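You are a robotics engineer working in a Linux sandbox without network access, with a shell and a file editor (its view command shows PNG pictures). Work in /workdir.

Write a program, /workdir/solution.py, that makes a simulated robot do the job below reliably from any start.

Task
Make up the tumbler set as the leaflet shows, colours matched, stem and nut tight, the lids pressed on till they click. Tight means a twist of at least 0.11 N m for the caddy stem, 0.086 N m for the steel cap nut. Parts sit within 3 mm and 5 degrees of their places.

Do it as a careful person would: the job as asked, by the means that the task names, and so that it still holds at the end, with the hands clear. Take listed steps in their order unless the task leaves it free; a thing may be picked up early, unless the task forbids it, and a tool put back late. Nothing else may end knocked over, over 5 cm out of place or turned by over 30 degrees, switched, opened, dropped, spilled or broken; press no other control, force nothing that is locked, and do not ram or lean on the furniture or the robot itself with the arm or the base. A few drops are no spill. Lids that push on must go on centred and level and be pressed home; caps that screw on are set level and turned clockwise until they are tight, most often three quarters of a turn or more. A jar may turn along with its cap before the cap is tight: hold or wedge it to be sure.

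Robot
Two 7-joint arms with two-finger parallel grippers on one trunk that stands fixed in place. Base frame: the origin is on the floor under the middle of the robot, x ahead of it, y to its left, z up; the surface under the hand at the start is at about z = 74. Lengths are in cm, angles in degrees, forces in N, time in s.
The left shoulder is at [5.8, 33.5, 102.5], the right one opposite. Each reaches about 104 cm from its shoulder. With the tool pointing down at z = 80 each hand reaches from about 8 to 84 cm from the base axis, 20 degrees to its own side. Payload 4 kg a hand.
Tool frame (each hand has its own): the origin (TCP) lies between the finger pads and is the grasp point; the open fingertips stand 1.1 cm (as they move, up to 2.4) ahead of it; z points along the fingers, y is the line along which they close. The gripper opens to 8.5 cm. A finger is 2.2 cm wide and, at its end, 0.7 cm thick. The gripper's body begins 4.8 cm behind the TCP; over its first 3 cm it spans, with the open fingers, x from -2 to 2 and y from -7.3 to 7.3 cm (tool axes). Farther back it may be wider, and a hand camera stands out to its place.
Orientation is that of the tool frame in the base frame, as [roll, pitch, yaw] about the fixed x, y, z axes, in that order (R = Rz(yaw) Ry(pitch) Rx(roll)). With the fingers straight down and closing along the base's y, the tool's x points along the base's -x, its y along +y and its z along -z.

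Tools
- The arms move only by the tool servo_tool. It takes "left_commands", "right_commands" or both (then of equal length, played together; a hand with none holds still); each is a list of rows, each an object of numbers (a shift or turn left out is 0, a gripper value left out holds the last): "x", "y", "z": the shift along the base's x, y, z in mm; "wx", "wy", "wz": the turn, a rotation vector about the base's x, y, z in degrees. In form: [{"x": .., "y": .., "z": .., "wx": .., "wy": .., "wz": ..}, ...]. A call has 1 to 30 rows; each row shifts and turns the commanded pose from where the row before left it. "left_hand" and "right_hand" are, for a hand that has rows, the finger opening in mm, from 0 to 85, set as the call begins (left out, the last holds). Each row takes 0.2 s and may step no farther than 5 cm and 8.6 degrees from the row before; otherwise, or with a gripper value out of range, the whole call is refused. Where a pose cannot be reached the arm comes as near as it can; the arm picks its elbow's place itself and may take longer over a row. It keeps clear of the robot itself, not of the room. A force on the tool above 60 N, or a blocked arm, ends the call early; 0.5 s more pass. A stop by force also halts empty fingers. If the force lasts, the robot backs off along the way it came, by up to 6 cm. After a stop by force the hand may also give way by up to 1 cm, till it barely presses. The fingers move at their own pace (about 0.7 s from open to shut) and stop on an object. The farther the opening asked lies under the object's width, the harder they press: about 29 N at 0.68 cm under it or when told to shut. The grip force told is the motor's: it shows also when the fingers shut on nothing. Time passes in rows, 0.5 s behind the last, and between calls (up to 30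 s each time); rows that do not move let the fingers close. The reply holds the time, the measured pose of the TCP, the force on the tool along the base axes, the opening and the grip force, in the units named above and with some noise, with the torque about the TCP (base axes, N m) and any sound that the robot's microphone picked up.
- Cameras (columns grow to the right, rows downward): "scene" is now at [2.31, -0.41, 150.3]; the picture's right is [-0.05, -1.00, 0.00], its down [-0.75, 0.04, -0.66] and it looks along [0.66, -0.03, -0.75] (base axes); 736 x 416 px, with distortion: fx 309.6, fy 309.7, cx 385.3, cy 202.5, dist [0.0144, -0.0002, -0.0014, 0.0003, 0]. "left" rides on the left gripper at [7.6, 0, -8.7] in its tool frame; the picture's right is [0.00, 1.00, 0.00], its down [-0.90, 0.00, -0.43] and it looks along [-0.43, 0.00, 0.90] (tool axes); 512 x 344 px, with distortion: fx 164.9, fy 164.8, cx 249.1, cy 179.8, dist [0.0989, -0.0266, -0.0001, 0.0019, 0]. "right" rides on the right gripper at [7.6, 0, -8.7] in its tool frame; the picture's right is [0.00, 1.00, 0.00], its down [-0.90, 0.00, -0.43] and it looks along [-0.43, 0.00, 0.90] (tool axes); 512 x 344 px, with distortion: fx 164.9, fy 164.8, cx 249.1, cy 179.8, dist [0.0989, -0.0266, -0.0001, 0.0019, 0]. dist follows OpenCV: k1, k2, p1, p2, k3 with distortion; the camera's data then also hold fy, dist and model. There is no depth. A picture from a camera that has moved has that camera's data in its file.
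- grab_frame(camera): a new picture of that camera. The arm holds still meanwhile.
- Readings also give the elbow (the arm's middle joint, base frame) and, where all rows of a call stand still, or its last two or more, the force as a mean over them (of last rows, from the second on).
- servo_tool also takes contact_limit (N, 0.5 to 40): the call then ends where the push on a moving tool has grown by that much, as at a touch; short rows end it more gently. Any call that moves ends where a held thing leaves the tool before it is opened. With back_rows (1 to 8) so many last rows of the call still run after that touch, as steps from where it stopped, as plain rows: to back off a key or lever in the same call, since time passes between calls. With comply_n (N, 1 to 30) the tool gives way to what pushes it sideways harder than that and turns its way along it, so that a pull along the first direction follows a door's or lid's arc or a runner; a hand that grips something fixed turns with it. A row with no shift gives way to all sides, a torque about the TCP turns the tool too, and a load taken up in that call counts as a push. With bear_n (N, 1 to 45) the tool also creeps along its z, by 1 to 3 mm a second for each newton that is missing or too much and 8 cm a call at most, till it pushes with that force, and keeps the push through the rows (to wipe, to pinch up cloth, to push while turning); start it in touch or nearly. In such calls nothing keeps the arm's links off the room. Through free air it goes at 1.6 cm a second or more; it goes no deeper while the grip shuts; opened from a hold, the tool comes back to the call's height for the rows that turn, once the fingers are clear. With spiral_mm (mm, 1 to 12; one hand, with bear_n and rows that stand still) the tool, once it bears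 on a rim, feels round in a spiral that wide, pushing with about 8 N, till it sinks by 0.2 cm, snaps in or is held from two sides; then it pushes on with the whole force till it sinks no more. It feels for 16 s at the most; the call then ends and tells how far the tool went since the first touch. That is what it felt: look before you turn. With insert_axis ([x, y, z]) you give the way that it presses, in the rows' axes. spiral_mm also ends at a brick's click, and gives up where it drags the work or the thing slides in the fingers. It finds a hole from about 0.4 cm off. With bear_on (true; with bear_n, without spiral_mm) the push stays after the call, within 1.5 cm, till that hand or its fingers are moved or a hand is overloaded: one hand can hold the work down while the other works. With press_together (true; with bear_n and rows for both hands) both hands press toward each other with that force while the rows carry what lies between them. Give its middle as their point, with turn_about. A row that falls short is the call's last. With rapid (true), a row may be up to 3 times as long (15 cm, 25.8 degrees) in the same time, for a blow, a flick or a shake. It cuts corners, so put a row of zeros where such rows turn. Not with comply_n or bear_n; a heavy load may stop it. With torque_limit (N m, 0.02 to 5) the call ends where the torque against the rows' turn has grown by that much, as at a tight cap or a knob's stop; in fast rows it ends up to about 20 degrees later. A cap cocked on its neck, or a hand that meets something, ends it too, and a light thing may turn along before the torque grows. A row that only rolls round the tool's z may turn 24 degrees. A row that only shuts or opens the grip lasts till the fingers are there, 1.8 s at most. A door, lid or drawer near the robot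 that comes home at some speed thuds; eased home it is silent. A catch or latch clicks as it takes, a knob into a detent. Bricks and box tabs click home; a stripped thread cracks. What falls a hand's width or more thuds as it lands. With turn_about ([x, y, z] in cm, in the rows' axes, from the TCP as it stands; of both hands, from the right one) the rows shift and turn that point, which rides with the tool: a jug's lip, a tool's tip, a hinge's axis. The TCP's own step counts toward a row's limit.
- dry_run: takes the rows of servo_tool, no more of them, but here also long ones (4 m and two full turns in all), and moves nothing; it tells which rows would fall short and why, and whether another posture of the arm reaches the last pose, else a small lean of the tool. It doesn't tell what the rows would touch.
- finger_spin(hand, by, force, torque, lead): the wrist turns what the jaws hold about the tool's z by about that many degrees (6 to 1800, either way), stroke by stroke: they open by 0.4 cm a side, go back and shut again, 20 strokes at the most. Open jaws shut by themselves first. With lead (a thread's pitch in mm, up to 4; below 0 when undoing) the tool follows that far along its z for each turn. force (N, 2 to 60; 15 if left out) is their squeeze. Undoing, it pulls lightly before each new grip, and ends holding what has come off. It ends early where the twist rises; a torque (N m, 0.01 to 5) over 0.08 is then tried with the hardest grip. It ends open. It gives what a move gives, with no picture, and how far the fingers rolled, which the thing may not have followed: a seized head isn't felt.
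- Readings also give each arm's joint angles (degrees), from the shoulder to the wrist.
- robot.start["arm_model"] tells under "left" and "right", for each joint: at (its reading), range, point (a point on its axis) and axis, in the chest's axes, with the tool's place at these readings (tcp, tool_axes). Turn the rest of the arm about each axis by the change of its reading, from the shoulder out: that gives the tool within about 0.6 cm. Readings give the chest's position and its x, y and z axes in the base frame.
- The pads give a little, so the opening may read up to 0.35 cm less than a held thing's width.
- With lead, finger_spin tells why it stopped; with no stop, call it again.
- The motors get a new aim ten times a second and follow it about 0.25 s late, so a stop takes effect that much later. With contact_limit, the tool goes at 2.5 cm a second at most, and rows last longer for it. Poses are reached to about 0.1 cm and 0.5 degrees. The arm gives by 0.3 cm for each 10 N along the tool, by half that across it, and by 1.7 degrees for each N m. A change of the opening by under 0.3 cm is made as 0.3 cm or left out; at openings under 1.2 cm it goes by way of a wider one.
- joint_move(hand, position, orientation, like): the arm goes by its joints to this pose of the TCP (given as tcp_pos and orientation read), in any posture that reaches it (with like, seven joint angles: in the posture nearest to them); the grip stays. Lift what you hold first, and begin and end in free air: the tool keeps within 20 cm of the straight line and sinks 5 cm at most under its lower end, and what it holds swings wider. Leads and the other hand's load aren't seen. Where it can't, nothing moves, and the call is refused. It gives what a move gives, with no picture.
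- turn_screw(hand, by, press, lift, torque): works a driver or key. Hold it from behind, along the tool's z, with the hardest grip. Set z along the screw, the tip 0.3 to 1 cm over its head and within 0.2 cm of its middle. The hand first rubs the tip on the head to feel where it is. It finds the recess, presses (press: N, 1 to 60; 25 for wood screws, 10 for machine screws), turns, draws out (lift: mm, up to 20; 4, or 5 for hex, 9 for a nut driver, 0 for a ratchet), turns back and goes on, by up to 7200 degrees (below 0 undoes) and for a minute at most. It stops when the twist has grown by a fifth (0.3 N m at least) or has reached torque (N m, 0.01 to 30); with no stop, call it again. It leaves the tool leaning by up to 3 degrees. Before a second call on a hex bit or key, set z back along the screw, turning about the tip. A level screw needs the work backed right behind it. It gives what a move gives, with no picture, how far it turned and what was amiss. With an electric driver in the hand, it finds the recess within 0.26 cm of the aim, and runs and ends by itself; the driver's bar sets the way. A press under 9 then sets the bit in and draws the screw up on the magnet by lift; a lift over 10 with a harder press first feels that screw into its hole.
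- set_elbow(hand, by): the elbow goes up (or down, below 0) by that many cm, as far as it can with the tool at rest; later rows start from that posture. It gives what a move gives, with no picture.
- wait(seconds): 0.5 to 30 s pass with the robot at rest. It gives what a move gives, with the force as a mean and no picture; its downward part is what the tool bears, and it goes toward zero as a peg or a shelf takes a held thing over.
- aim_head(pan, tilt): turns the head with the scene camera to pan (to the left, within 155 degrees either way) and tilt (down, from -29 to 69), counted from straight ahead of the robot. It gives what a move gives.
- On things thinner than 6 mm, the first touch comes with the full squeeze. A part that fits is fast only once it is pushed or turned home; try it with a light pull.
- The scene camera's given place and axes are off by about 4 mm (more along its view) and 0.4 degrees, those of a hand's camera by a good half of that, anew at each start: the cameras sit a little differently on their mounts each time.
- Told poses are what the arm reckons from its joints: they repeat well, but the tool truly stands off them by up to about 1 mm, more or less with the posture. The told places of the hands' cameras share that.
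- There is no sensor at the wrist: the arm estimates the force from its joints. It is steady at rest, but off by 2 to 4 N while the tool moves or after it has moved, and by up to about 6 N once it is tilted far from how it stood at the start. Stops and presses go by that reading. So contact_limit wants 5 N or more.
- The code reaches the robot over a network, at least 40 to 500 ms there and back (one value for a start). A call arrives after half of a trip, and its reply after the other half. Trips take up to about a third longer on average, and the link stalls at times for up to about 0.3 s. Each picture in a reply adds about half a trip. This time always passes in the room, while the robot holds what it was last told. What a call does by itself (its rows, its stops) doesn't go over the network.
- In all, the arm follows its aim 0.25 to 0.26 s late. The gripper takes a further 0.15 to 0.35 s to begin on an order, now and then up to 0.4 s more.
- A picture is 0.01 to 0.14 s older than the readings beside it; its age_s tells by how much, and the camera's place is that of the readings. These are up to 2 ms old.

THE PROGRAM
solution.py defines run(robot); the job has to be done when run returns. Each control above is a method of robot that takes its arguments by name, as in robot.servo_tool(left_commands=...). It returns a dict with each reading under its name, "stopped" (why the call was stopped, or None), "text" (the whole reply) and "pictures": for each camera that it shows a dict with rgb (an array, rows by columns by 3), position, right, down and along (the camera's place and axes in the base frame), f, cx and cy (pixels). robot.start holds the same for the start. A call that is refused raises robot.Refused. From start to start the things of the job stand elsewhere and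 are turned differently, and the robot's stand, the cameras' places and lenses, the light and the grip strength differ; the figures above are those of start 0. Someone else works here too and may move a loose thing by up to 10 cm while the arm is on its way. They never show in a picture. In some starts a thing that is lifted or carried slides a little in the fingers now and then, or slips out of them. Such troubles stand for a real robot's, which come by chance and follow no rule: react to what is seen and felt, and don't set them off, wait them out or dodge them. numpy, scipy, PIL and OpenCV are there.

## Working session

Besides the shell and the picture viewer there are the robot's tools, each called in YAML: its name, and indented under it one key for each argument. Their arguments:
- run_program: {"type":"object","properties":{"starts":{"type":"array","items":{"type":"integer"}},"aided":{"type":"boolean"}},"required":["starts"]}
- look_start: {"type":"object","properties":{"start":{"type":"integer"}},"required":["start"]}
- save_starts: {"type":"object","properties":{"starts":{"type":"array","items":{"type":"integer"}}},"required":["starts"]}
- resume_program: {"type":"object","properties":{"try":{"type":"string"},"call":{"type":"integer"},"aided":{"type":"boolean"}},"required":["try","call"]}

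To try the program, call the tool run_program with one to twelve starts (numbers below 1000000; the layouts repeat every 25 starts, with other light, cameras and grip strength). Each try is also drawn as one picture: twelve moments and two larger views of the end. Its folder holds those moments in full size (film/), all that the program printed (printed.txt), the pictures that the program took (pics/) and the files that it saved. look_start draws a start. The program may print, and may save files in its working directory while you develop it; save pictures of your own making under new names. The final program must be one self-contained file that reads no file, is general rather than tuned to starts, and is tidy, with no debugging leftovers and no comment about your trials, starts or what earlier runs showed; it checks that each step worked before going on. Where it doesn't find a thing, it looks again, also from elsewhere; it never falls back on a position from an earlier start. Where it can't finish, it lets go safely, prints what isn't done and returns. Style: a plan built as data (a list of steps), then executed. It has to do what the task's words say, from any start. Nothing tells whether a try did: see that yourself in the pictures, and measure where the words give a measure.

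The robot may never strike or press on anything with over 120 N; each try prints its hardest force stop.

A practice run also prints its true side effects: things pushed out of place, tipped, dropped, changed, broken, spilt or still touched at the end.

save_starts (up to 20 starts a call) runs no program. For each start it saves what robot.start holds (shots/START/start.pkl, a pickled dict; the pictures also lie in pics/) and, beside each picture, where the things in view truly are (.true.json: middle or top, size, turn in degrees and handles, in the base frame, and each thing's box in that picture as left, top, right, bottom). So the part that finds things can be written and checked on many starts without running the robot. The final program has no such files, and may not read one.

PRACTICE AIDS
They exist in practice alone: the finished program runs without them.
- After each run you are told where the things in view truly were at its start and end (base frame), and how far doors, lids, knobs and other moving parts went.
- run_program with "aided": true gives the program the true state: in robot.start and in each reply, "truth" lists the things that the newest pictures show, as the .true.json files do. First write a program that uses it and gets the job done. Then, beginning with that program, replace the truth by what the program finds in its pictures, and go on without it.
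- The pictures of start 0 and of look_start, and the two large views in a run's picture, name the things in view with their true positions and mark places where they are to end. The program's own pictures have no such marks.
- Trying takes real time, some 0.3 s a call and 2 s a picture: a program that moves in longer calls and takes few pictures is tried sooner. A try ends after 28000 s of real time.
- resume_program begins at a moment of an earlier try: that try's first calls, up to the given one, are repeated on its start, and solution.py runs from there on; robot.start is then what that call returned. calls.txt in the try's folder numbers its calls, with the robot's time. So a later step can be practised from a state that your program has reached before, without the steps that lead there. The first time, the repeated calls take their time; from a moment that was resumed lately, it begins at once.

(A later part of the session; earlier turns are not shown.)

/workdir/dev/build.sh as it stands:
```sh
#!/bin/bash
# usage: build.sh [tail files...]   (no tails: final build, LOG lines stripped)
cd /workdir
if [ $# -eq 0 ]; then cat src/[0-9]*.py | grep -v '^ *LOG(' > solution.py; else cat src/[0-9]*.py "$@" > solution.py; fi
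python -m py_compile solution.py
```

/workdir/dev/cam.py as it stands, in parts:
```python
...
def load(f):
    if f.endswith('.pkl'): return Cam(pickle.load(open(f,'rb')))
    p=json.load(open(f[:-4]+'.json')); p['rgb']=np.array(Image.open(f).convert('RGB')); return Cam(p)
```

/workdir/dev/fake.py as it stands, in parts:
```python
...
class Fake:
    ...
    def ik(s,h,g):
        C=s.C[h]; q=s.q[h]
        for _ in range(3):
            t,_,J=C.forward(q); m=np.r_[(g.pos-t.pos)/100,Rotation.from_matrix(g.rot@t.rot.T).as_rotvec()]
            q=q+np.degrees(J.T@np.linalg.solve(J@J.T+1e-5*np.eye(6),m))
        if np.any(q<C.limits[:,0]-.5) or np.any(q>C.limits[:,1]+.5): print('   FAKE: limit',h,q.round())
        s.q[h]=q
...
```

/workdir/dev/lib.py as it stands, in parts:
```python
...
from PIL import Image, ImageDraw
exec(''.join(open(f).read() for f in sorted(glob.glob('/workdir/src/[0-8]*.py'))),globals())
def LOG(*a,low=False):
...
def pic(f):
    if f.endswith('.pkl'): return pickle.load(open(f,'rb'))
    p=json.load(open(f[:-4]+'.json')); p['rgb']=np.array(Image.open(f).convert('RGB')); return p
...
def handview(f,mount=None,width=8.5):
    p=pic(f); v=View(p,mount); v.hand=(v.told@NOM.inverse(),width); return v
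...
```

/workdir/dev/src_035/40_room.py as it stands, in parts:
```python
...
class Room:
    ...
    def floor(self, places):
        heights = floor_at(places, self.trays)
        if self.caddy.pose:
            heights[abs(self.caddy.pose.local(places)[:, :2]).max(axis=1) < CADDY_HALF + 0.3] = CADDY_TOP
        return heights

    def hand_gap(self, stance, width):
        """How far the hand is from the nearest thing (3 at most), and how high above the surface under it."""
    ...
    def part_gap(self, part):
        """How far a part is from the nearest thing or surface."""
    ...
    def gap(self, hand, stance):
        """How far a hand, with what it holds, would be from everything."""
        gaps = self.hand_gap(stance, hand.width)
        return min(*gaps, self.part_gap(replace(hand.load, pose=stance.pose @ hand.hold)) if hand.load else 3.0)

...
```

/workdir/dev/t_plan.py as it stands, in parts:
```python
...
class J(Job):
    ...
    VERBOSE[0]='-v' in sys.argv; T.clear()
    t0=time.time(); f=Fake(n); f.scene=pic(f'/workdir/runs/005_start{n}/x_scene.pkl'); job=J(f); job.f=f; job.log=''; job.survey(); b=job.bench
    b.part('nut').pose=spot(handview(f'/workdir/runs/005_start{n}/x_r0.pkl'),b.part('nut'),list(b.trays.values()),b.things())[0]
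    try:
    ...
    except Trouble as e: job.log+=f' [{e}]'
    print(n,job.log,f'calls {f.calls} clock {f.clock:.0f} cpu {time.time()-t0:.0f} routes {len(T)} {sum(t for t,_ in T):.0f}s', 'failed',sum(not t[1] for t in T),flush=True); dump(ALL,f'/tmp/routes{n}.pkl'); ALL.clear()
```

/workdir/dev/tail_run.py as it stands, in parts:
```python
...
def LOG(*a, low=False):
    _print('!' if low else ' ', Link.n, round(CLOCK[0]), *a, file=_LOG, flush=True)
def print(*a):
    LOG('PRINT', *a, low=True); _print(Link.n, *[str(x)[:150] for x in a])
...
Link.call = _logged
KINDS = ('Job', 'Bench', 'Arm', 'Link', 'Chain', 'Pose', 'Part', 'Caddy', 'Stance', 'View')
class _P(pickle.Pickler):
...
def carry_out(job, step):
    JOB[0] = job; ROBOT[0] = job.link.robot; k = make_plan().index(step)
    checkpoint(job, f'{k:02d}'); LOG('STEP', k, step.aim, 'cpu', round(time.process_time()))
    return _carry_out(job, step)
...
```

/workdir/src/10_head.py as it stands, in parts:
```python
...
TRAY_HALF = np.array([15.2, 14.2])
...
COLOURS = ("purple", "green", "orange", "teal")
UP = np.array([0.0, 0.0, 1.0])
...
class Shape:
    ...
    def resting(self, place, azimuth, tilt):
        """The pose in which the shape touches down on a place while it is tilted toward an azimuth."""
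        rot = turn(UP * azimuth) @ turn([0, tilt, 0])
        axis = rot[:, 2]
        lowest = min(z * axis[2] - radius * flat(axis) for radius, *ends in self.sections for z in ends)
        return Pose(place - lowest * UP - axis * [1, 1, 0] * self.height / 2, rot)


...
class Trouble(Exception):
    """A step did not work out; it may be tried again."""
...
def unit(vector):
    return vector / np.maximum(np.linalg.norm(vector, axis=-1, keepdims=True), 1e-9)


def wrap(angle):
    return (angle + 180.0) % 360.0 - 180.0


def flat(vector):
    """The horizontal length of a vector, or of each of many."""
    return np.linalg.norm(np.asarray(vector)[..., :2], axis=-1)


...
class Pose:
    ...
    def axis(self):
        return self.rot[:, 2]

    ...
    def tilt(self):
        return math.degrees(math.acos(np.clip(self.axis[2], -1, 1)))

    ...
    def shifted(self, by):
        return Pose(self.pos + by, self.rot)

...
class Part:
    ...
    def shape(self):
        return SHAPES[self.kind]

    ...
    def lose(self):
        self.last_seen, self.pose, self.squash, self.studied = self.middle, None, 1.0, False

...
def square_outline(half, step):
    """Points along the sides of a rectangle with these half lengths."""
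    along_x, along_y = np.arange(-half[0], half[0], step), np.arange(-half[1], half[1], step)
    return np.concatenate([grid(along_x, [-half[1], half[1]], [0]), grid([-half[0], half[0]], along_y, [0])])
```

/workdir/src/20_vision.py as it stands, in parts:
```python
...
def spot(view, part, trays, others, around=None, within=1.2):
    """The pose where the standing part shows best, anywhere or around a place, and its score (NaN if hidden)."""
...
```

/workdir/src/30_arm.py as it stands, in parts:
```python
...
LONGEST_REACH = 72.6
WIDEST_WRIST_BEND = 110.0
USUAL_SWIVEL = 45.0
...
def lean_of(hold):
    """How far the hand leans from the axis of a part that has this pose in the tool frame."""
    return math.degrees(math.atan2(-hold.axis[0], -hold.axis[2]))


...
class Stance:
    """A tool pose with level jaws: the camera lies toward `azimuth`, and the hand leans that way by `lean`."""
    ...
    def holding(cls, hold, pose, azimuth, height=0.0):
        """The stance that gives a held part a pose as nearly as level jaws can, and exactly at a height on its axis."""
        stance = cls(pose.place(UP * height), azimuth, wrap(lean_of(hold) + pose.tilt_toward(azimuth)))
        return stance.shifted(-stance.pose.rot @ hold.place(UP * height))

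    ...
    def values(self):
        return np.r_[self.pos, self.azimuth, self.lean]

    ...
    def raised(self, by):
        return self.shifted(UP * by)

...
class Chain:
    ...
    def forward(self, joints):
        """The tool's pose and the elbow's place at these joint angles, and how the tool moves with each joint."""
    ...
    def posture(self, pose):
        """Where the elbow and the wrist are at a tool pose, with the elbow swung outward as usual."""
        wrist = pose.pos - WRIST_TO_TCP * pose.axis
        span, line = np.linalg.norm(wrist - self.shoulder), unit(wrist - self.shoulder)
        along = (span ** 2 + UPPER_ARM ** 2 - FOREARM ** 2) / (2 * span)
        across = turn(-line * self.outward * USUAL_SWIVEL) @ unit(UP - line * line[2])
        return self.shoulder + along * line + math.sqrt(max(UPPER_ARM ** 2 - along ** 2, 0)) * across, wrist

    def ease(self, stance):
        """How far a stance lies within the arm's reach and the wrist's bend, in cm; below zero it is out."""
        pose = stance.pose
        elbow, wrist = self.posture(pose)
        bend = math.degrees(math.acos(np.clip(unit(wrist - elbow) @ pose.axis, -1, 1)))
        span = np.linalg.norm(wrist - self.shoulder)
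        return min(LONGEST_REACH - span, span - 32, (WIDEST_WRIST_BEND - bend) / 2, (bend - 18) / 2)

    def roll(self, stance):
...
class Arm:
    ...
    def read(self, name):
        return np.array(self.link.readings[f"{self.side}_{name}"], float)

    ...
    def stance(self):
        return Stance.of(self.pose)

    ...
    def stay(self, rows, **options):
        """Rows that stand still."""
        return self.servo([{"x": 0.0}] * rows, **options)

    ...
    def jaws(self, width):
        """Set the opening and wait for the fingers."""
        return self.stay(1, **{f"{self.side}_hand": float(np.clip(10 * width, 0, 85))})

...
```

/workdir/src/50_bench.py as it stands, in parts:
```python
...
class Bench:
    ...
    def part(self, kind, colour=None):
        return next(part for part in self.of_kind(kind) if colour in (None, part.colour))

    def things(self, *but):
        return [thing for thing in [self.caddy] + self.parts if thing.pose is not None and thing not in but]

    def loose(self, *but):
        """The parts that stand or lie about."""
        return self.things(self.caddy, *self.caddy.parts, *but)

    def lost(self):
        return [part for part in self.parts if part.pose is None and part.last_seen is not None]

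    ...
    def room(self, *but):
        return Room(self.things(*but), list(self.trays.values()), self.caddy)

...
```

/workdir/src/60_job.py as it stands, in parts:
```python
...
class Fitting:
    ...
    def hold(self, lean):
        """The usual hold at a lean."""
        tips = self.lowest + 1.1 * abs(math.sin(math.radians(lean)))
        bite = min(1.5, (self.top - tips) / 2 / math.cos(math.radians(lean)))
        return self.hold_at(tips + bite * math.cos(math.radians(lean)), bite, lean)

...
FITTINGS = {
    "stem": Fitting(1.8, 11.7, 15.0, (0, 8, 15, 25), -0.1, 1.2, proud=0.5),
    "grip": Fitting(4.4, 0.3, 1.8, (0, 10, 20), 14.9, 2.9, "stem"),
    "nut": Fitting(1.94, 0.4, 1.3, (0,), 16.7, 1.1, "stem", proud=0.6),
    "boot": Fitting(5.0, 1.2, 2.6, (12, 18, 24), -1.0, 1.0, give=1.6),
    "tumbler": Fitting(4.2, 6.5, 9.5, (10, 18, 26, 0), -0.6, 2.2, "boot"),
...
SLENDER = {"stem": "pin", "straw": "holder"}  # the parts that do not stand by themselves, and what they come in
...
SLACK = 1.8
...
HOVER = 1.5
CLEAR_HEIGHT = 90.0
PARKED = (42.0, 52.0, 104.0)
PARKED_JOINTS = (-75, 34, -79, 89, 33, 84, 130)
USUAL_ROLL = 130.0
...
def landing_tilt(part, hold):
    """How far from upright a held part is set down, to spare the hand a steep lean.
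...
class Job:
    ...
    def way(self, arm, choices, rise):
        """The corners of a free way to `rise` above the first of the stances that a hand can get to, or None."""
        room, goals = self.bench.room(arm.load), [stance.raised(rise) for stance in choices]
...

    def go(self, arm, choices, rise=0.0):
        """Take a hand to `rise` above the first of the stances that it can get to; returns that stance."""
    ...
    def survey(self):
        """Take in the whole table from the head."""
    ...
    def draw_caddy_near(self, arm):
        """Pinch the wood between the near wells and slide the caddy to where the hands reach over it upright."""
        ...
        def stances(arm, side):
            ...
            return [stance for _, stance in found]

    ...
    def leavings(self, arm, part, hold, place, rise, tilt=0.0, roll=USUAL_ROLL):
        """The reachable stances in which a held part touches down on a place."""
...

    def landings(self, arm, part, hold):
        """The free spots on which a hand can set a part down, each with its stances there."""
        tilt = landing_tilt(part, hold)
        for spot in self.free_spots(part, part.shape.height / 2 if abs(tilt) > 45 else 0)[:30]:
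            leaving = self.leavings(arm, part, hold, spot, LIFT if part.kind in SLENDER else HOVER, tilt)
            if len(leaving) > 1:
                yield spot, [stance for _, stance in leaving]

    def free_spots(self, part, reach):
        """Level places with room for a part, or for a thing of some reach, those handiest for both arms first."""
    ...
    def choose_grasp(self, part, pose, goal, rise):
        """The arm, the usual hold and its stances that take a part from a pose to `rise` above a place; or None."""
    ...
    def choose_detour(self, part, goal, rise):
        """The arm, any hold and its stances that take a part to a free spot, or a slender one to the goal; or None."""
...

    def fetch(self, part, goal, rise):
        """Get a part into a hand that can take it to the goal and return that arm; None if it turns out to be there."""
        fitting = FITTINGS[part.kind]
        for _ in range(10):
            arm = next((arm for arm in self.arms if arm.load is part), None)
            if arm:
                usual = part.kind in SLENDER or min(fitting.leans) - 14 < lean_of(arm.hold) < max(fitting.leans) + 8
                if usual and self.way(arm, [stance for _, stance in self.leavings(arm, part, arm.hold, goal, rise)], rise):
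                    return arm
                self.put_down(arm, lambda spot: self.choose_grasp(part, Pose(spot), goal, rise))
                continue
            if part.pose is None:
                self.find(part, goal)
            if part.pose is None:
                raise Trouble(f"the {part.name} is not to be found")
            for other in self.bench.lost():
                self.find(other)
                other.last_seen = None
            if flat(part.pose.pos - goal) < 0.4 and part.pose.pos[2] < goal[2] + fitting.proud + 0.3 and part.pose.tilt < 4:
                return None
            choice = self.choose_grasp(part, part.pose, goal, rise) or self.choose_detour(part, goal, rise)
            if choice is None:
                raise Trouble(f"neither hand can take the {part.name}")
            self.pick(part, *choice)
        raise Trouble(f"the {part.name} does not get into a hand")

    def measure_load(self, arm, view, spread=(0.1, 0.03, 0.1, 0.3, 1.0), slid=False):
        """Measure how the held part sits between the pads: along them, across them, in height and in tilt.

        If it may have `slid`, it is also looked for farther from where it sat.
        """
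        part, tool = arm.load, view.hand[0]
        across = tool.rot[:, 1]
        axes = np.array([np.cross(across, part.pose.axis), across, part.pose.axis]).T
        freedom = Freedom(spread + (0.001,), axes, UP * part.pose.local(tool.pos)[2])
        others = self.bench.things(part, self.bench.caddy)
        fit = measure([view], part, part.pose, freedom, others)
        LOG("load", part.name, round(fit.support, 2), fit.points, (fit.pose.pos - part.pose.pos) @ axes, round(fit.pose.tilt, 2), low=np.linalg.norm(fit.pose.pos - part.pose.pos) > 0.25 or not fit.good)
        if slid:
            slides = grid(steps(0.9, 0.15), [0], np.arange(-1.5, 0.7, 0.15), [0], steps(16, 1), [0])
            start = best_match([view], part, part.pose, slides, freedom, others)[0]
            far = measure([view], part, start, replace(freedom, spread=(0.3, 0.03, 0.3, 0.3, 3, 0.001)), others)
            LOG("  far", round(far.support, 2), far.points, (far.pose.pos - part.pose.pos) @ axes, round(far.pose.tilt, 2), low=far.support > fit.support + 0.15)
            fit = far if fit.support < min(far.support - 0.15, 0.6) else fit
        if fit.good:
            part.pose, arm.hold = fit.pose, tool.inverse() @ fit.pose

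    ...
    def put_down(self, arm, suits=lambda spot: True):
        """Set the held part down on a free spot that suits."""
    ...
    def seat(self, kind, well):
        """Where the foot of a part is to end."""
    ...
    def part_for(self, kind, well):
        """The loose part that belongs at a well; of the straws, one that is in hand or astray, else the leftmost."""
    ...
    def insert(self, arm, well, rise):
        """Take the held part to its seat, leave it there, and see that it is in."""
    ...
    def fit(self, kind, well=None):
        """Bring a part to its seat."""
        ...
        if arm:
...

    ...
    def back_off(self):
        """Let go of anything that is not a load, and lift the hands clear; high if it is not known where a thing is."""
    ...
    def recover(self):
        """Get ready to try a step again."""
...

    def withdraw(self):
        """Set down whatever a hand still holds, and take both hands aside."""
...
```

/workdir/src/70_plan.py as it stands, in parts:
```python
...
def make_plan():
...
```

```bash
cd /workdir; export OMP_NUM_THREADS=1; cat > dev/t_fallen.py <<'EOF'
# usage: t_fallen.py layout kind tilt count
import sys; args=sys.argv[1:]; sys.argv=sys.argv[:1]
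exec(open('/workdir/dev/t_plan.py').read())
n,kind,tilt,count=int(args[0]),args[1],float(args[2]),int(args[3]); rnd=np.random.default_rng(n)
class K(J):
    def let_go(s,arm,foot):
        s.laid=arm.pose@arm.hold; s.log+=f' t{s.laid.tilt:.0f}'; J.let_go(s,arm,foot)
    def find(s,part,seat=None): part.pose=s.laid; part.studied=True
    def pick(s,part,arm,hold,stances):
        s.log+=f' pick {arm.side[0]} L{stances[0].lean:.0f}/{stances[0].azimuth%360:.0f} lam{lean_of(hold):.0f} h{-hold.pos@hold.axis:.1f}'; J.pick(s,part,arm,hold,stances)
f=Fake(n); f.scene=pic(f'/workdir/runs/005_start{n}/x_scene.pkl'); job=K(f); job.f=f; job.log=''; job.survey(); b=job.bench
b.part('nut').pose=spot(handview(f'/workdir/runs/005_start{n}/x_r0.pkl'),b.part('nut'),list(b.trays.values()),b.things())[0]
job.draw_caddy_near(job.arms[1]); job.withdraw()
for k in range(count):
    j=copy.deepcopy(job); b=j.bench; j.log=''; t0=time.time()
    steps_=[s for s in make_plan() if s.action is Job.fit]; idx=rnd.choice([i for i,s in enumerate(steps_) if s.arguments[0]==kind])
    for s in steps_[:idx]:
        a=(s.arguments+(None,))[:2]; p=j.part_for(*a); p.pose=Pose(j.seat(*a)); b.caddy.parts.append(p)
    a=(steps_[idx].arguments+(None,))[:2]; p=j.part_for(*a); room=b.room(p)
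    while True:
        place=np.array([rnd.uniform(49,74),b.caddy.pose.pos[1]+rnd.uniform(-35,35),0]); place[2]=room.floor(place[None])[0]
        p.pose=p.shape.resting(place,rnd.uniform(0,360),tilt); p.studied=True
        if replace(p,pose=p.pose.shifted(UP*.3)) and room.part_gap(replace(p,pose=p.pose.shifted(UP*.3)))>0.2 and place[2]<76: break
    pose=p.pose
    try: j.fit(*a)
    except Trouble as e: j.log+=f' [{e}]'
    print(p.name,place.round(),pose.axis.round(1),j.log,f'cpu {time.time()-t0:.0f}',flush=True)
EOF
(timeout 500 python dev/t_fallen.py 1 tumbler 90 10 > /tmp/p1.txt 2>&1 &  (timeout 200 python dev/t_fallen.py 2 boot 90 5; timeout 100 python dev/t_fallen.py 2 boot 20 5;timeout 200 python dev/t_fallen.py 2 boot 180 2) > /tmp/p2.txt 2>&1; wait); cat /tmp/p1.txt /tmp/p2.txt
```

```text
green tumbler [61. 33. 75.] [ 1.  -0.2  0. ]  pick l L0/346 lam-90 h5.5 * t11 gt:l-79/260 pick r L18/280 lam18 h8.9 t0 gt:r18/300 cpu 8
orange tumbler [56. 23. 75.] [-1.  -0.1  0. ]  pick r L-60/3 lam30 h9.0 t0 ot:r30/260 cpu 2
   FAKE: limit right [  19.   48.  -32.   90.  178.  -16. -137.]
   FAKE: limit right [  19.   49.  -33.   84.  180.  -27. -134.]
   FAKE: limit right [  20.   51.  -34.   77.  183.  -37. -130.]
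   FAKE: limit right [  22.   52.  -34.   71.  185.  -46. -126.]
   FAKE: limit right [  24.   54.  -34.   65.  188.  -55. -122.]
   FAKE: limit right [  26.   55.  -34.   59.  190.  -63. -118.]
   FAKE: limit right [  29.   57.  -34.   53.  193.  -70. -113.]
   FAKE: limit right [  31.   58.  -33.   49.  196.  -75. -109.]
   FAKE: limit right [  34.   58.  -33.   46.  199.  -79. -104.]
   FAKE: limit right [ 36.  60. -33.  42. 202. -82. -97.]
   FAKE: limit right [ 38.  61. -32.  39. 204. -84. -91.]
   FAKE: limit right [ 39.  62. -32.  38. 207. -85. -85.]
   FAKE: limit right [ 40.  62. -32.  38. 209. -85. -79.]
   FAKE: limit right [ 41.  62. -32.  39. 212. -83. -73.]
   FAKE: limit right [ 41.  61. -33.  41. 214. -80. -68.]
   FAKE: limit right [ 40.  60. -33.  45. 216. -77. -63.]
   FAKE: limit right [ 40.  59. -34.  48. 218. -73. -58.]
   FAKE: limit right [ 38.  58. -35.  53. 220. -68. -53.]
   FAKE: limit right [ 37.  57. -36.  57. 223. -64. -49.]
   FAKE: limit right [ 35.  56. -37.  61. 225. -59. -44.]
   FAKE: limit right [ 35.  56. -37.  61. 225. -58. -44.]
   FAKE: limit right [ 35.  57. -37.  61. 225. -57. -44.]
   FAKE: limit right [ 35.  57. -36.  62. 225. -57. -45.]
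   FAKE: limit right [ 35.  58. -36.  62. 226. -56. -45.]
   FAKE: limit right [ 35.  58. -36.  62. 226. -55. -45.]
   FAKE: limit right [ 35.  58. -36.  63. 226. -55. -46.]
   FAKE: limit right [ 35.  59. -35.  63. 226. -54. -46.]
   FAKE: limit right [ 35.  58. -35.  63. 226. -54. -46.]
   FAKE: limit right [ 35.  58. -36.  63. 226. -55. -46.]
   FAKE: limit right [ 35.  58. -36.  63. 226. -55. -46.]
   FAKE: limit right [ 35.  58. -36.  63. 226. -55. -45.]
   FAKE: limit right [ 35.  58. -36.  62. 226. -56. -45.]
   FAKE: limit right [ 35.  57. -36.  62. 225. -57. -45.]
   FAKE: limit right [ 35.  57. -36.  61. 225. -57. -44.]
   FAKE: limit right [ 35.  56. -37.  61. 225. -58. -44.]
   FAKE: limit right [ 35.  56. -37.  61. 225. -59. -44.]
   FAKE: limit right [ 33.  53. -37.  66. 224. -56. -46.]
   FAKE: limit right [ 30.  50. -37.  72. 224. -54. -48.]
   FAKE: limit right [ 28.  47. -37.  77. 224. -53. -49.]
   FAKE: limit right [ 26.  45. -37.  81. 224. -51. -50.]
   FAKE: limit right [ 24.  42. -38.  86. 223. -49. -51.]
   FAKE: limit right [ 21.  39. -38.  90. 223. -48. -52.]
   FAKE: limit right [ 19.  37. -38.  94. 222. -46. -52.]
   FAKE: limit right [ 15.  37. -39.  95. 223. -44. -49.]
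   FAKE: limit right [ 11.  37. -40.  97. 223. -42. -45.]
   FAKE: limit right [  8.  38. -41.  98. 223. -40. -41.]
   FAKE: limit right [  4.  38. -42.  99. 224. -39. -37.]
   FAKE: limit right [  4.  38. -42.  99. 224. -39. -37.]
   FAKE: limit right [  5.  39. -40. 100. 225. -37. -38.]
   FAKE: limit right [  5.  39. -40. 100. 225. -37. -38.]
   FAKE: limit right [  5.  39. -40. 100. 225. -37. -38.]
   FAKE: limit right [  5.  39. -40. 100. 225. -37. -39.]
   FAKE: limit right [  5.  39. -40. 100. 225. -37. -39.]
   FAKE: limit right [  5.  40. -40. 100. 226. -36. -39.]
   FAKE: limit right [  5.  40. -39. 101. 226. -36. -39.]
   FAKE: limit right [  5.  40. -39. 101. 226. -36. -39.]
   FAKE: limit right [  5.  40. -39. 101. 226. -36. -39.]
   FAKE: limit right [  6.  40. -39. 101. 226. -36. -39.]
   FAKE: limit right [  6.  40. -39. 101. 226. -35. -40.]
   FAKE: limit right [  6.  40. -38. 101. 227. -35. -40.]
   FAKE: limit right [  6.  41. -38. 101. 227. -34. -40.]
   FAKE: limit right [  7.  41. -37. 101. 228. -34. -41.]
   FAKE: limit right [  7.  41. -37. 102. 228. -33. -41.]
   FAKE: limit right [  6.  41. -38. 101. 227. -34. -40.]
   FAKE: limit right [  6.  40. -39. 101. 226. -35. -40.]
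   FAKE: limit right [  5.  40. -40. 100. 226. -36. -39.]
   FAKE: limit right [  5.  39. -40. 100. 225. -38. -38.]
orange tumbler [ 68. -25.  75.] [ 0.4 -0.9  0. ]  pick r L0/295 lam-90 h5.5 * t11 ot:r-79/0 pick r L18/210 lam18 h8.9 t0 ot:r18/210 cpu 12
orange tumbler [ 69. -22.  75.] [0.9 0.5 0. ]  [neither hand can take the orange tumbler] cpu 4
purple tumbler [ 66. -23.  75.] [-0.8  0.6  0. ]  pick l L30/143 lam-60 h6.0 * t11 pt:l-49/230 pick l L18/50 lam18 h8.9 t0 pt:l18/50 cpu 11
teal tumbler [67. 10. 74.] [-0.9  0.4  0. ]  pick l L40/155 lam-50 h8.9 * t11 tt:l-39/210 pick l L18/160 lam18 h8.9 t0 tt:l18/140 cpu 7
teal tumbler [65. 21. 75.] [-0.5  0.8  0. ]  pick l L-30/303 lam60 h6.0 * t11 tt:l49/210 pick l L18/160 lam18 h8.9 t0 tt:l18/150 cpu 6
teal tumbler [ 63. -22.  75.] [ 1. -0.  0.]  pick r L-10/179 lam80 h7.7 * t11 tt:r69/160 pick l L18/160 lam18 h8.9 t0 tt:l18/150 cpu 10
purple tumbler [ 55. -31.  75.] [-0.  1.  0.]  pick l L-40/273 lam50 h6.1 * t11 pt:l39/200 pick l L18/50 lam18 h8.9 t0 pt:l18/50 cpu 6
purple tumbler [ 58. -28.  75.] [0.3 1.  0. ]  pick r L30/73 lam-60 h6.0 * t11 pt:r-49/50 pick l L18/50 lam18 h8.9 t0 pt:l18/50 cpu 16
teal boot [56. 18. 75.] [0.8 0.5 0. ]  [neither hand can take the teal boot] cpu 1
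green boot [ 50. -20.  75.] [-0.5 -0.8  0. ]  pick r L-10/57 lam80 h1.6 * t28 gb:r52/130 pick r L24/310 lam24 h3.5 t0 gb:r24/290 cpu 4
green boot [ 52. -25.  75.] [ 0.7 -0.7  0. ]  pick r L-40/138 lam50 h1.8 * t18 gb:r32/310 pick r L24/310 lam24 h3.5 t0 gb:r24/290 cpu 4
orange boot [71. -8. 74.] [ 0.8 -0.6  0. ]  pick r L0/321 lam-90 h1.3 * t28 ob:r-62/120 pick r L24/220 lam24 h3.5 t0 ob:r24/230 cpu 4
green boot [70. -4. 74.] [-0.4 -0.9  0. ]  pick r L-20/69 lam70 h2.0 * t28 gb:r42/320 pick r L24/310 lam24 h3.5 t0 gb:r24/290 cpu 5
teal boot [56. 18. 75.] [0.3 0.2 0.9]  pick l L-19/193 lam-0 h3.7 * t0 tb:l0/230 pick r L24/310 lam24 h3.5 t0 tb:r24/100 cpu 11
green boot [64. 12. 75.] [0.1 0.3 0.9]  pick l L-9/228 lam10 h3.4 * t0 gb:l10/130 pick r L24/310 lam24 h3.5 t0 gb:r24/290 cpu 5
teal boot [ 52. -25.  75.] [ 0.3 -0.2  0.9]  pick r L4/128 lam24 h3.5 t0 tb:r24/170 cpu 2
purple boot [71. -8. 74.] [ 0.3 -0.2  0.9]  pick r L-1/121 lam18 h3.5 t0 pb:r18/110 cpu 2
green boot [70. -4. 74.] [-0.1 -0.3  0.9]  pick r L-2/59 lam18 h3.5 t0 gb:r18/320 cpu 1
teal boot [56. 18. 75.] [ 0.  0. -1.]  pick l L10/313 lam-170 h0.5 * t100 tb:l-70/330 pick r L-20/150 lam80 h1.6 * t28 tb:r52/120 pick r L24/310 lam24 h3.5 t0 tb:r24/100 cpu 22
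   FAKE: limit right [ 17.  21.  63.  93. -19.  78. 184.]
   FAKE: limit left [  16.   75.  -47.  115.  178.   66. -131.]
   FAKE: limit left [  16.   76.  -47.  114.  179.   67. -131.]
   FAKE: limit left [  16.   77.  -46.  114.  179.   67. -131.]
   FAKE: limit left [  16.   78.  -46.  114.  180.   67. -131.]
   FAKE: limit left [  16.   78.  -46.  113.  181.   67. -132.]
   FAKE: limit left [  16.   79.  -45.  113.  181.   68. -132.]
   FAKE: limit left [  17.   80.  -45.  112.  182.   68. -132.]
   FAKE: limit left [  17.   81.  -45.  112.  182.   68. -132.]
   FAKE: limit left [  17.   80.  -45.  112.  182.   68. -132.]
   FAKE: limit left [  17.   80.  -45.  112.  182.   68. -132.]
   FAKE: limit left [  17.   80.  -45.  113.  182.   68. -132.]
   FAKE: limit left [  16.   79.  -45.  113.  181.   68. -132.]
   FAKE: limit left [  16.   79.  -46.  113.  181.   68. -132.]
   FAKE: limit left [  16.   78.  -46.  114.  180.   67. -132.]
   FAKE: limit left [  16.   77.  -46.  114.  179.   67. -131.]
   FAKE: limit left [  16.   76.  -47.  114.  179.   67. -131.]
   FAKE: limit left [  16.   75.  -47.  115.  178.   66. -131.]
green boot [ 50. -20.  75.] [-0. -0. -1.]  pick r L-50/87 lam130 h0.5 * t90 gb:r40/310 pick l L-70/310 lam20 h3.5 * t0 gb:l20/210 pick r L24/310 lam24 h3.5 t0 gb:r24/290 cpu 14
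```

```bash
cd /workdir; export OMP_NUM_THREADS=1; python - <<'EOF'
def sub(f, a, b):
    s=open(f).read(); assert s.count(a)==1, (f, a, s.count(a)); open(f,'w').write(s.replace(a,b))
sub('src/30_arm.py','''        """How far a stance lies within the arm's reach and the wrist's bend, in cm; below zero it is out."""
        pose = stance.pose
        elbow, wrist = self.posture(pose)
        bend = math.degrees(math.acos(np.clip(unit(wrist - elbow) @ pose.axis, -1, 1)))
        span = np.linalg.norm(wrist - self.shoulder)
        return min(LONGEST_REACH - span, span - 32, (WIDEST_WRIST_BEND - bend) / 2, (bend - 18) / 2)
''','''        """How far a stance lies within the arm's reach and the wrist's bend and twist, in cm; below zero it is out."""
        pose = stance.pose
        elbow, wrist = self.posture(pose)
        forearm, span = unit(wrist - elbow), np.linalg.norm(wrist - self.shoulder)
        bend = angle_between(forearm, pose.axis)
        twist = angle_between(*(line - forearm * (line @ forearm) for line in (self.shoulder - elbow, pose.axis)))
        return min(LONGEST_REACH - span, span - 32, (WIDEST_WRIST_BEND - bend) / 2, (bend - 18) / 2,
                   (WIDEST_WRIST_TWIST - twist) / 2)
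''')
sub('src/30_arm.py','WIDEST_WRIST_BEND = 110.0','WIDEST_WRIST_BEND, WIDEST_WRIST_TWIST = 110.0, 125.0')
sub('src/10_head.py','def wrap(angle):','''def angle_between(first, second):
    return math.degrees(math.acos(min(max(unit(first) @ unit(second), -1), 1)))


def wrap(angle):''')
sub('src/10_head.py','''        return math.degrees(math.acos(np.clip(self.axis[2], -1, 1)))''','''        return angle_between(self.axis, UP)''')
sub('dev/fake.py',"print('   FAKE: limit',h,q.round())","s.bad=getattr(s,'bad',0)+1; s.bad==1 and print('   FAKE: limit',h,q.round())")
EOF
python - <<'EOF'
import sys; sys.path.insert(0,'/workdir/dev')
from fake import *
f=Fake(1)
for h in f.C:
    C=f.C[h]; print(C.limits.tolist())
    for q in ([-17,20,-36,88,12,76,160],[19,48,-32,90,150,30,-137],[19,48,-32,90,-60,50,-137]):
        t,e,_=C.forward(np.array(q,float)); w=t.pos-31*t.axis; fa=unit(w-e)
        print(q[4],angle_between(*(l-fa*(l@fa) for l in (C.shoulder-e,t.axis))))
EOF
```

```text
[[-175.0, 175.0], [-126.0, 126.0], [-175.0, 175.0], [2.0, 145.0], [-175.0, 175.0], [-117.0, 117.0], [-175.0, 175.0]]
12 12.074084878477603
150 148.40640853242598
-60 59.421162951778896
[[-175.0, 175.0], [-126.0, 126.0], [-175.0, 175.0], [2.0, 145.0], [-175.0, 175.0], [-117.0, 117.0], [-175.0, 175.0]]
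12 12.241267277071035
150 148.63158558341934
-60 59.19953514470134
```

```bash
cd /workdir; export OMP_NUM_THREADS=1; cat > dev/ed.py <<'EOF'
def sub(f, a, b):
    s=open(f).read(); assert s.count(a)==1, (f, a, s.count(a)); open(f,'w').write(s.replace(a,b))
def between(f, a, b, new):
    s=open(f).read(); i=s.index(a); j=s.index(b,i) if b else len(s); open(f,'w').write(s[:i]+new+s[j:])
H,V,A,R,B,J,P=['/workdir/src/'+n+'.py' for n in ('10_head','20_vision','30_arm','40_room','50_bench','60_job','70_plan')]
EOF
python - <<'EOF'
import sys; sys.path.insert(0,'dev')
from ed import *
between(J,'    def fetch(self','    def measure_load','''    def take(self, part, goal, rise):
        """Pick a part up, if possible so that it can go straight to the goal; if it is hemmed in, pick up a neighbour."""
        choice = self.choose_grasp(part, part.pose, goal, rise) or self.choose_detour(part, goal, rise)
        if choice:
            return self.pick(part, *choice)
        for other in sorted(self.bench.loose(part), key=lambda other: flat(other.middle - part.middle)):
            if other.kind in FITTINGS and other.kind not in SLENDER and flat(other.middle - part.middle) < ELBOW_ROOM - 2:
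                choice = self.choose_detour(other, goal, rise)
                if choice:
                    return self.pick(other, *choice)
        raise Trouble(f"neither hand can take the {part.name}")

    def can_deliver(self, arm, goal, rise):
        """Whether a hand holds its part in a way that is fit for putting it in, and can get to the goal with it."""
        part, leans = arm.load, FITTINGS[arm.load.kind].leans
        fit = part.kind in SLENDER or min(leans) - 14 < lean_of(arm.hold) < max(leans) + 8
        return fit and self.way(arm, [stance for _, stance in self.leavings(arm, part, arm.hold, goal, rise)], rise)

    def fetch(self, part, goal, rise):
        """Get a part into a hand that can take it to the goal and return that arm; None if it turns out to be there."""
        for _ in range(16):
            arm = next((arm for arm in self.arms if arm.load), None)
            if arm and arm.load is not part:
                self.put_down(arm, lambda spot: part.pose is None or flat(spot - part.middle) > ELBOW_ROOM)
            elif arm and self.can_deliver(arm, goal, rise):
                return arm
            elif arm:
                self.put_down(arm, lambda spot: self.choose_grasp(part, Pose(spot), goal, rise))
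            elif part.pose is None:
                self.find(part, goal)
                if part.pose is None:
                    raise Trouble(f"the {part.name} is not to be found")
            elif self.bench.lost():
                other = self.bench.lost()[0]
                self.find(other)
                other.last_seen = None
            elif np.linalg.norm(part.pose.pos - goal - UP * FITTINGS[part.kind].proud) < 0.4 and part.pose.tilt < 4:
                return None
            else:
                self.take(part, goal, rise)
        raise Trouble(f"the {part.name} does not get into a hand")

''')
sub(J,'CLEAR_HEIGHT = 90.0\n','CLEAR_HEIGHT = 90.0\nELBOW_ROOM = 14.0\n')
EOF
(timeout 550 python dev/t_fallen.py 1 tumbler 90 10 > /tmp/p1.txt 2>&1 &  (timeout 200 python dev/t_fallen.py 2 boot 90 2; timeout 100 python dev/t_fallen.py 2 straw 90 5;timeout 100 python dev/t_fallen.py 2 stem 90 4; timeout 100 python dev/t_fallen.py 2 nut 90 2; timeout 100 python dev/t_fallen.py 2 lid 180 2) > /tmp/p2.txt 2>&1; wait); cat /tmp/p1.txt /tmp/p2.txt
```

```text
green tumbler [61. 33. 75.] [ 1.  -0.2  0. ]  pick l L0/346 lam-90 h5.5 * t11 gt:l-79/260 pick r L18/280 lam18 h8.9 t0 gt:r18/300 cpu 8
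orange tumbler [56. 23. 75.] [-1.  -0.1  0. ]  pick r L-60/3 lam30 h9.0 t0 ot:r30/260 cpu 2
orange tumbler [ 68. -25.  75.] [ 0.4 -0.9  0. ]  pick r L0/295 lam-90 h5.5 * t11 ot:r-79/90 pick r L18/200 lam18 h8.9 t0 ot:r18/220 cpu 11
orange tumbler [ 69. -22.  75.] [0.9 0.5 0. ]  pick r L10/110 lam10 h3.0 * t0 ol:r10/230 pick r L0/160 lam-0 h2.8 * t0 pl:r0/190 [neither hand can take the orange tumbler] cpu 21
purple tumbler [ 66. -23.  75.] [-0.8  0.6  0. ]  pick l L30/143 lam-60 h6.0 * t11 pt:l-49/230 pick l L18/50 lam18 h8.9 t0 pt:l18/50 cpu 10
teal tumbler [67. 10. 74.] [-0.9  0.4  0. ]  pick r L40/155 lam-50 h8.9 * t11 tt:r-39/120 pick l L18/160 lam18 h8.9 t0 tt:l18/150 cpu 6
teal tumbler [65. 21. 75.] [-0.5  0.8  0. ]  pick l L-30/303 lam60 h6.0 * t11 tt:l49/210 pick l L18/160 lam18 h8.9 t0 tt:l18/150 cpu 5
teal tumbler [ 63. -22.  75.] [ 1. -0.  0.]  pick r L-10/179 lam80 h7.7 * t11 tt:r69/160 pick l L18/160 lam18 h8.9 t0 tt:l18/150 cpu 8
purple tumbler [ 55. -31.  75.] [-0.  1.  0.]  pick l L-40/273 lam50 h6.1 * t11 pt:l39/200 pick l L18/50 lam18 h8.9 t0 pt:l18/50 cpu 6
purple tumbler [ 58. -28.  75.] [0.3 1.  0. ]  pick r L30/73 lam-60 h6.0 * t11 pt:r-49/340 pick l L18/50 lam18 h8.9 t0 pt:l18/50 cpu 15
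teal boot [56. 18. 75.] [0.8 0.5 0. ]  pick l L0/170 lam-0 h8.7 * t0 gt:l-0/170 pick l L-10/213 lam80 h1.5 * t28 tb:l52/220 pick l L24/150 lam24 h3.5 t0 tb:l24/140 cpu 11
green boot [ 50. -20.  75.] [-0.5 -0.8  0. ]  pick r L-10/57 lam80 h1.6 * t28 gb:r52/130 pick r L24/310 lam24 h3.5 t0 gb:r24/290 cpu 4
straw [56. 18. 75.] [0.8 0.5 0. ]  pick l L-20/213 lam70 h13.7 t0 ss:l70/100 cpu 5
straw [ 63. -28.  75.] [-0.9  0.4  0. ]  pick r L20/156 lam-70 h13.7 t0 ss:r-70/110 cpu 4
straw [66. 21. 75.] [-0.6 -0.8  0. ]  pick r L-20/52 lam70 h13.7 t0 ss:r70/260 cpu 4
straw [64. 19. 75.] [-1.  0.  0.]  pick r L20/179 lam-70 h13.7 t0 ss:r-70/110 cpu 4
straw [ 52. -36.  75.] [-0.3 -1.   0. ]  [neither hand can take the straw] cpu 2
stem [60. 24. 75.] [-0.8 -0.7  0. ]  pick l L0/160 lam-0 h3.3 * t0 gb:l-0/230 pick l L0/310 lam-0 h3.3 * t0 tb:l-0/240 pick l L0/170 lam-0 h8.7 * [there is no place to set the green tumbler down] cpu 11
stem [74. -8. 74.] [-0.4  0.9  0. ]  pick l L-20/295 lam70 h11.7 t0 ws:l70/90 cpu 3
stem [72. 22. 75.] [ 0.3 -1.   0. ]  pick l L0/200 lam-0 h8.7 * t0 tt:l-0/170 pick l L10/190 lam10 h8.9 * t0 ot:l10/160 pick l L10/286 lam-80 h11.3 t0 ws:l-80/250 cpu 8
stem [70. -1. 74.] [ 0.3 -1.   0. ]  pick r L-20/105 lam70 h11.7 t0 ws:r70/260 cpu 3
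nut [ 56. -18.  75.] [ 0.4 -0.9  0. ]  pick r L0/110 lam-0 h2.8 * t0 gl:r-0/160 pick r L-40/113 lam50 h2.1 * t18 sn:r32/250 pick l L0/260 lam-0 h2.8 t0 sn:l-0/270 cpu 10
nut [60.  8. 74.] [-0.9  0.5  0. ]  pick l L0/140 lam-0 h3.3 * t0 pb:l-0/230 pick l L0/180 lam-0 h3.3 * t0 gb:l-0/210 [neither hand can take the nut] cpu 16
teal lid [56. 18. 75.] [ 0.  0. -1.]  pick r L10/203 lam-170 h-0.5 * t100 tl:r-70/340 pick l L-30/160 lam70 h1.5 * t29 tl:l41/220 pick l L8/140 lam8 h3.0 t0 tl:l8/130 cpu 17
green lid [ 50. -20.  75.] [-0. -0. -1.]  [neither hand can take the green lid] cpu 5
```

```bash
cd /workdir; export OMP_NUM_THREADS=1; python - <<'EOF'
import sys; sys.path.insert(0,'dev')
from ed import *
sub(J,'''        tilt = landing_tilt(part, hold)
        for spot in self.free_spots(part, part.shape.height / 2 if abs(tilt) > 45 else 0)[:30]:
''','''        tilt = landing_tilt(part, hold)
        spots = self.free_spots(part, part.shape.height / 2 if abs(tilt) > 45 else 0)
        for spot in spots[:20] + spots[20::6]:
''')
sub('dev/tail_run.py',"'Stance', 'View')","'Stance', 'View', 'Band')")
EOF
cat > dev/e_drop.py <<'EOF'

def drop(job, kind, well, how, rnd):
    """dev only: take a part and let it fall."""
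    b = job.bench; part = job.part_for(kind, well); fitting = FITTINGS[kind]; seat = job.seat(kind, well); rise = fitting.depth + HOVER
    arm = job.fetch(part, seat, rise); room = b.room(part)
    for k in range(200):
        tilt, height = 0.0, rnd.uniform(2, 7)
        if how == 'seat':
            place = seat + np.r_[rnd.normal(0, 0.45, 2), 0]; height = fitting.depth + rnd.uniform(0.4, 1.5)
        elif how == 'caddy':
            place = b.caddy.pose.place(np.r_[rnd.uniform(-9.5, 9.5, 2), 0]); height = rnd.uniform(3.2, 6)
            if flat(place - b.caddy.pose.pos) < 5: continue
        else:
            place = np.array([rnd.uniform(54, 70), b.caddy.pose.pos[1] + rnd.uniform(-32, 32), 0]); place[2] = room.floor(place[None])[0]
            rim = min(flat(t.place(square_outline(TRAY_HALF, 0.8)) - place).min() for t in b.trays.values())
            if place[2] > 76 or flat(room.points[room.points[:, 2] > 75.4] - place).min() < 5.5: continue
            if how == 'rim' and not 0.6 < rim < 1.8: continue
            if how == 'side':
                tilt, height = -rnd.uniform(65, 90), rnd.uniform(1.5, 4)
                if place[2] < 74.3 or rim < 4: continue
        stances = [Stance.holding(arm.hold, part.shape.resting(place, az, tilt), az).raised(height) for az in rnd.permutation(np.arange(0, 360, 15))]
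        stances = [s for s in stances if arm.chain.ease(s) > 1 and room.gap(arm.hand, s) > 0.35 and min(room.hand_gap(s, fitting.diameter + SLACK)) > 0.5]
        if stances and job.way(arm, stances, 0):
            job.go(arm, stances); break
    else:
        return LOG('no drop', low=True)
    part.pose = arm.pose @ arm.hold; arm.load = None
    LOG('DROP', part.name, how, part.middle, round(part.pose.tilt), round(height, 1), low=True)
    part.lose(); arm.jaws(fitting.diameter + SLACK); arm.stay(8); job.recover()

_study = Job.study
def _logged_study(job, part, place):
    r = _study(job, part, place)
    for t in (job.link.readings.get('truth') or {}).get('things', []) if isinstance(job.link.readings.get('truth'), dict) else job.link.readings.get('truth') or []:
        if part.kind in t['name'] and (part.colour in t['name'] or part.colour not in COLOURS): LOG('   truth', {k: v for k, v in t.items() if k not in ('box', 'handles')}, low=True)
    return r
Job.study = _logged_study

def run(robot):
    job, plan = Job(robot), make_plan(); rnd = np.random.default_rng(int(100 * robot.start['left_tcp_pos'][0])); failed = set()
    hows = dict(boot=list(rnd.permutation(['side', 'rim', 'caddy', 'seat'])), tumbler=list(rnd.permutation(['side', 'side', 'caddy', 'seat'])),
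                lid=list(rnd.permutation(['side', 'rim', 'none', 'seat'])), straw=list(rnd.permutation(['flat', 'none', 'none', 'none'])))
    for step in plan[:2]:
        if not carry_out(job, step): return
    for step in plan[6:]:
        well = step.arguments[-1] if step.arguments else None
        if well in failed: continue
        if step.action is Job.fit and hows[step.arguments[0]][well] != 'none':
            try: drop(job, *step.arguments, hows[step.arguments[0]][well], rnd)
            except Trouble as e: LOG('drop trouble', e, low=True); job.back_off()
        if not carry_out(job, step):
            print('FAILED', step.aim); failed.add(well)
            if len(failed) > 1 or any(a.load for a in job.arms): return
EOF
bash dev/build.sh dev/tail_run.py dev/e_drop.py; cat dev/brief.sh dev/lg.sh
```

```text
#!/bin/bash
# usage: brief.sh RUN  -> noteworthy lines of each start
for d in /workdir/runs/$1_start*; do echo "== ${d##*/}"; grep '^!' $d/log.txt | grep -vE 'press .* True|stroke .* grip|fitted (nut|.* lid) .* 0\.[5-9][0-9]* [0-9]+$|caddy [0-9]+ .* 0\.6[0-9]* [0-9]+$|is made up' | cut -c3-${2:-170} | head -${3:-25}; done
#!/bin/bash
# usage: lg.sh RUN_startK first last [width]
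awk -v a=$2 -v b=$3 '{n=($1=="!")?$2:$1} n>=a && n<=b' /workdir/runs/$1/log.txt | sed 's/     \. / /; s/  */ /g' | cut -c1-${4:-150}
```

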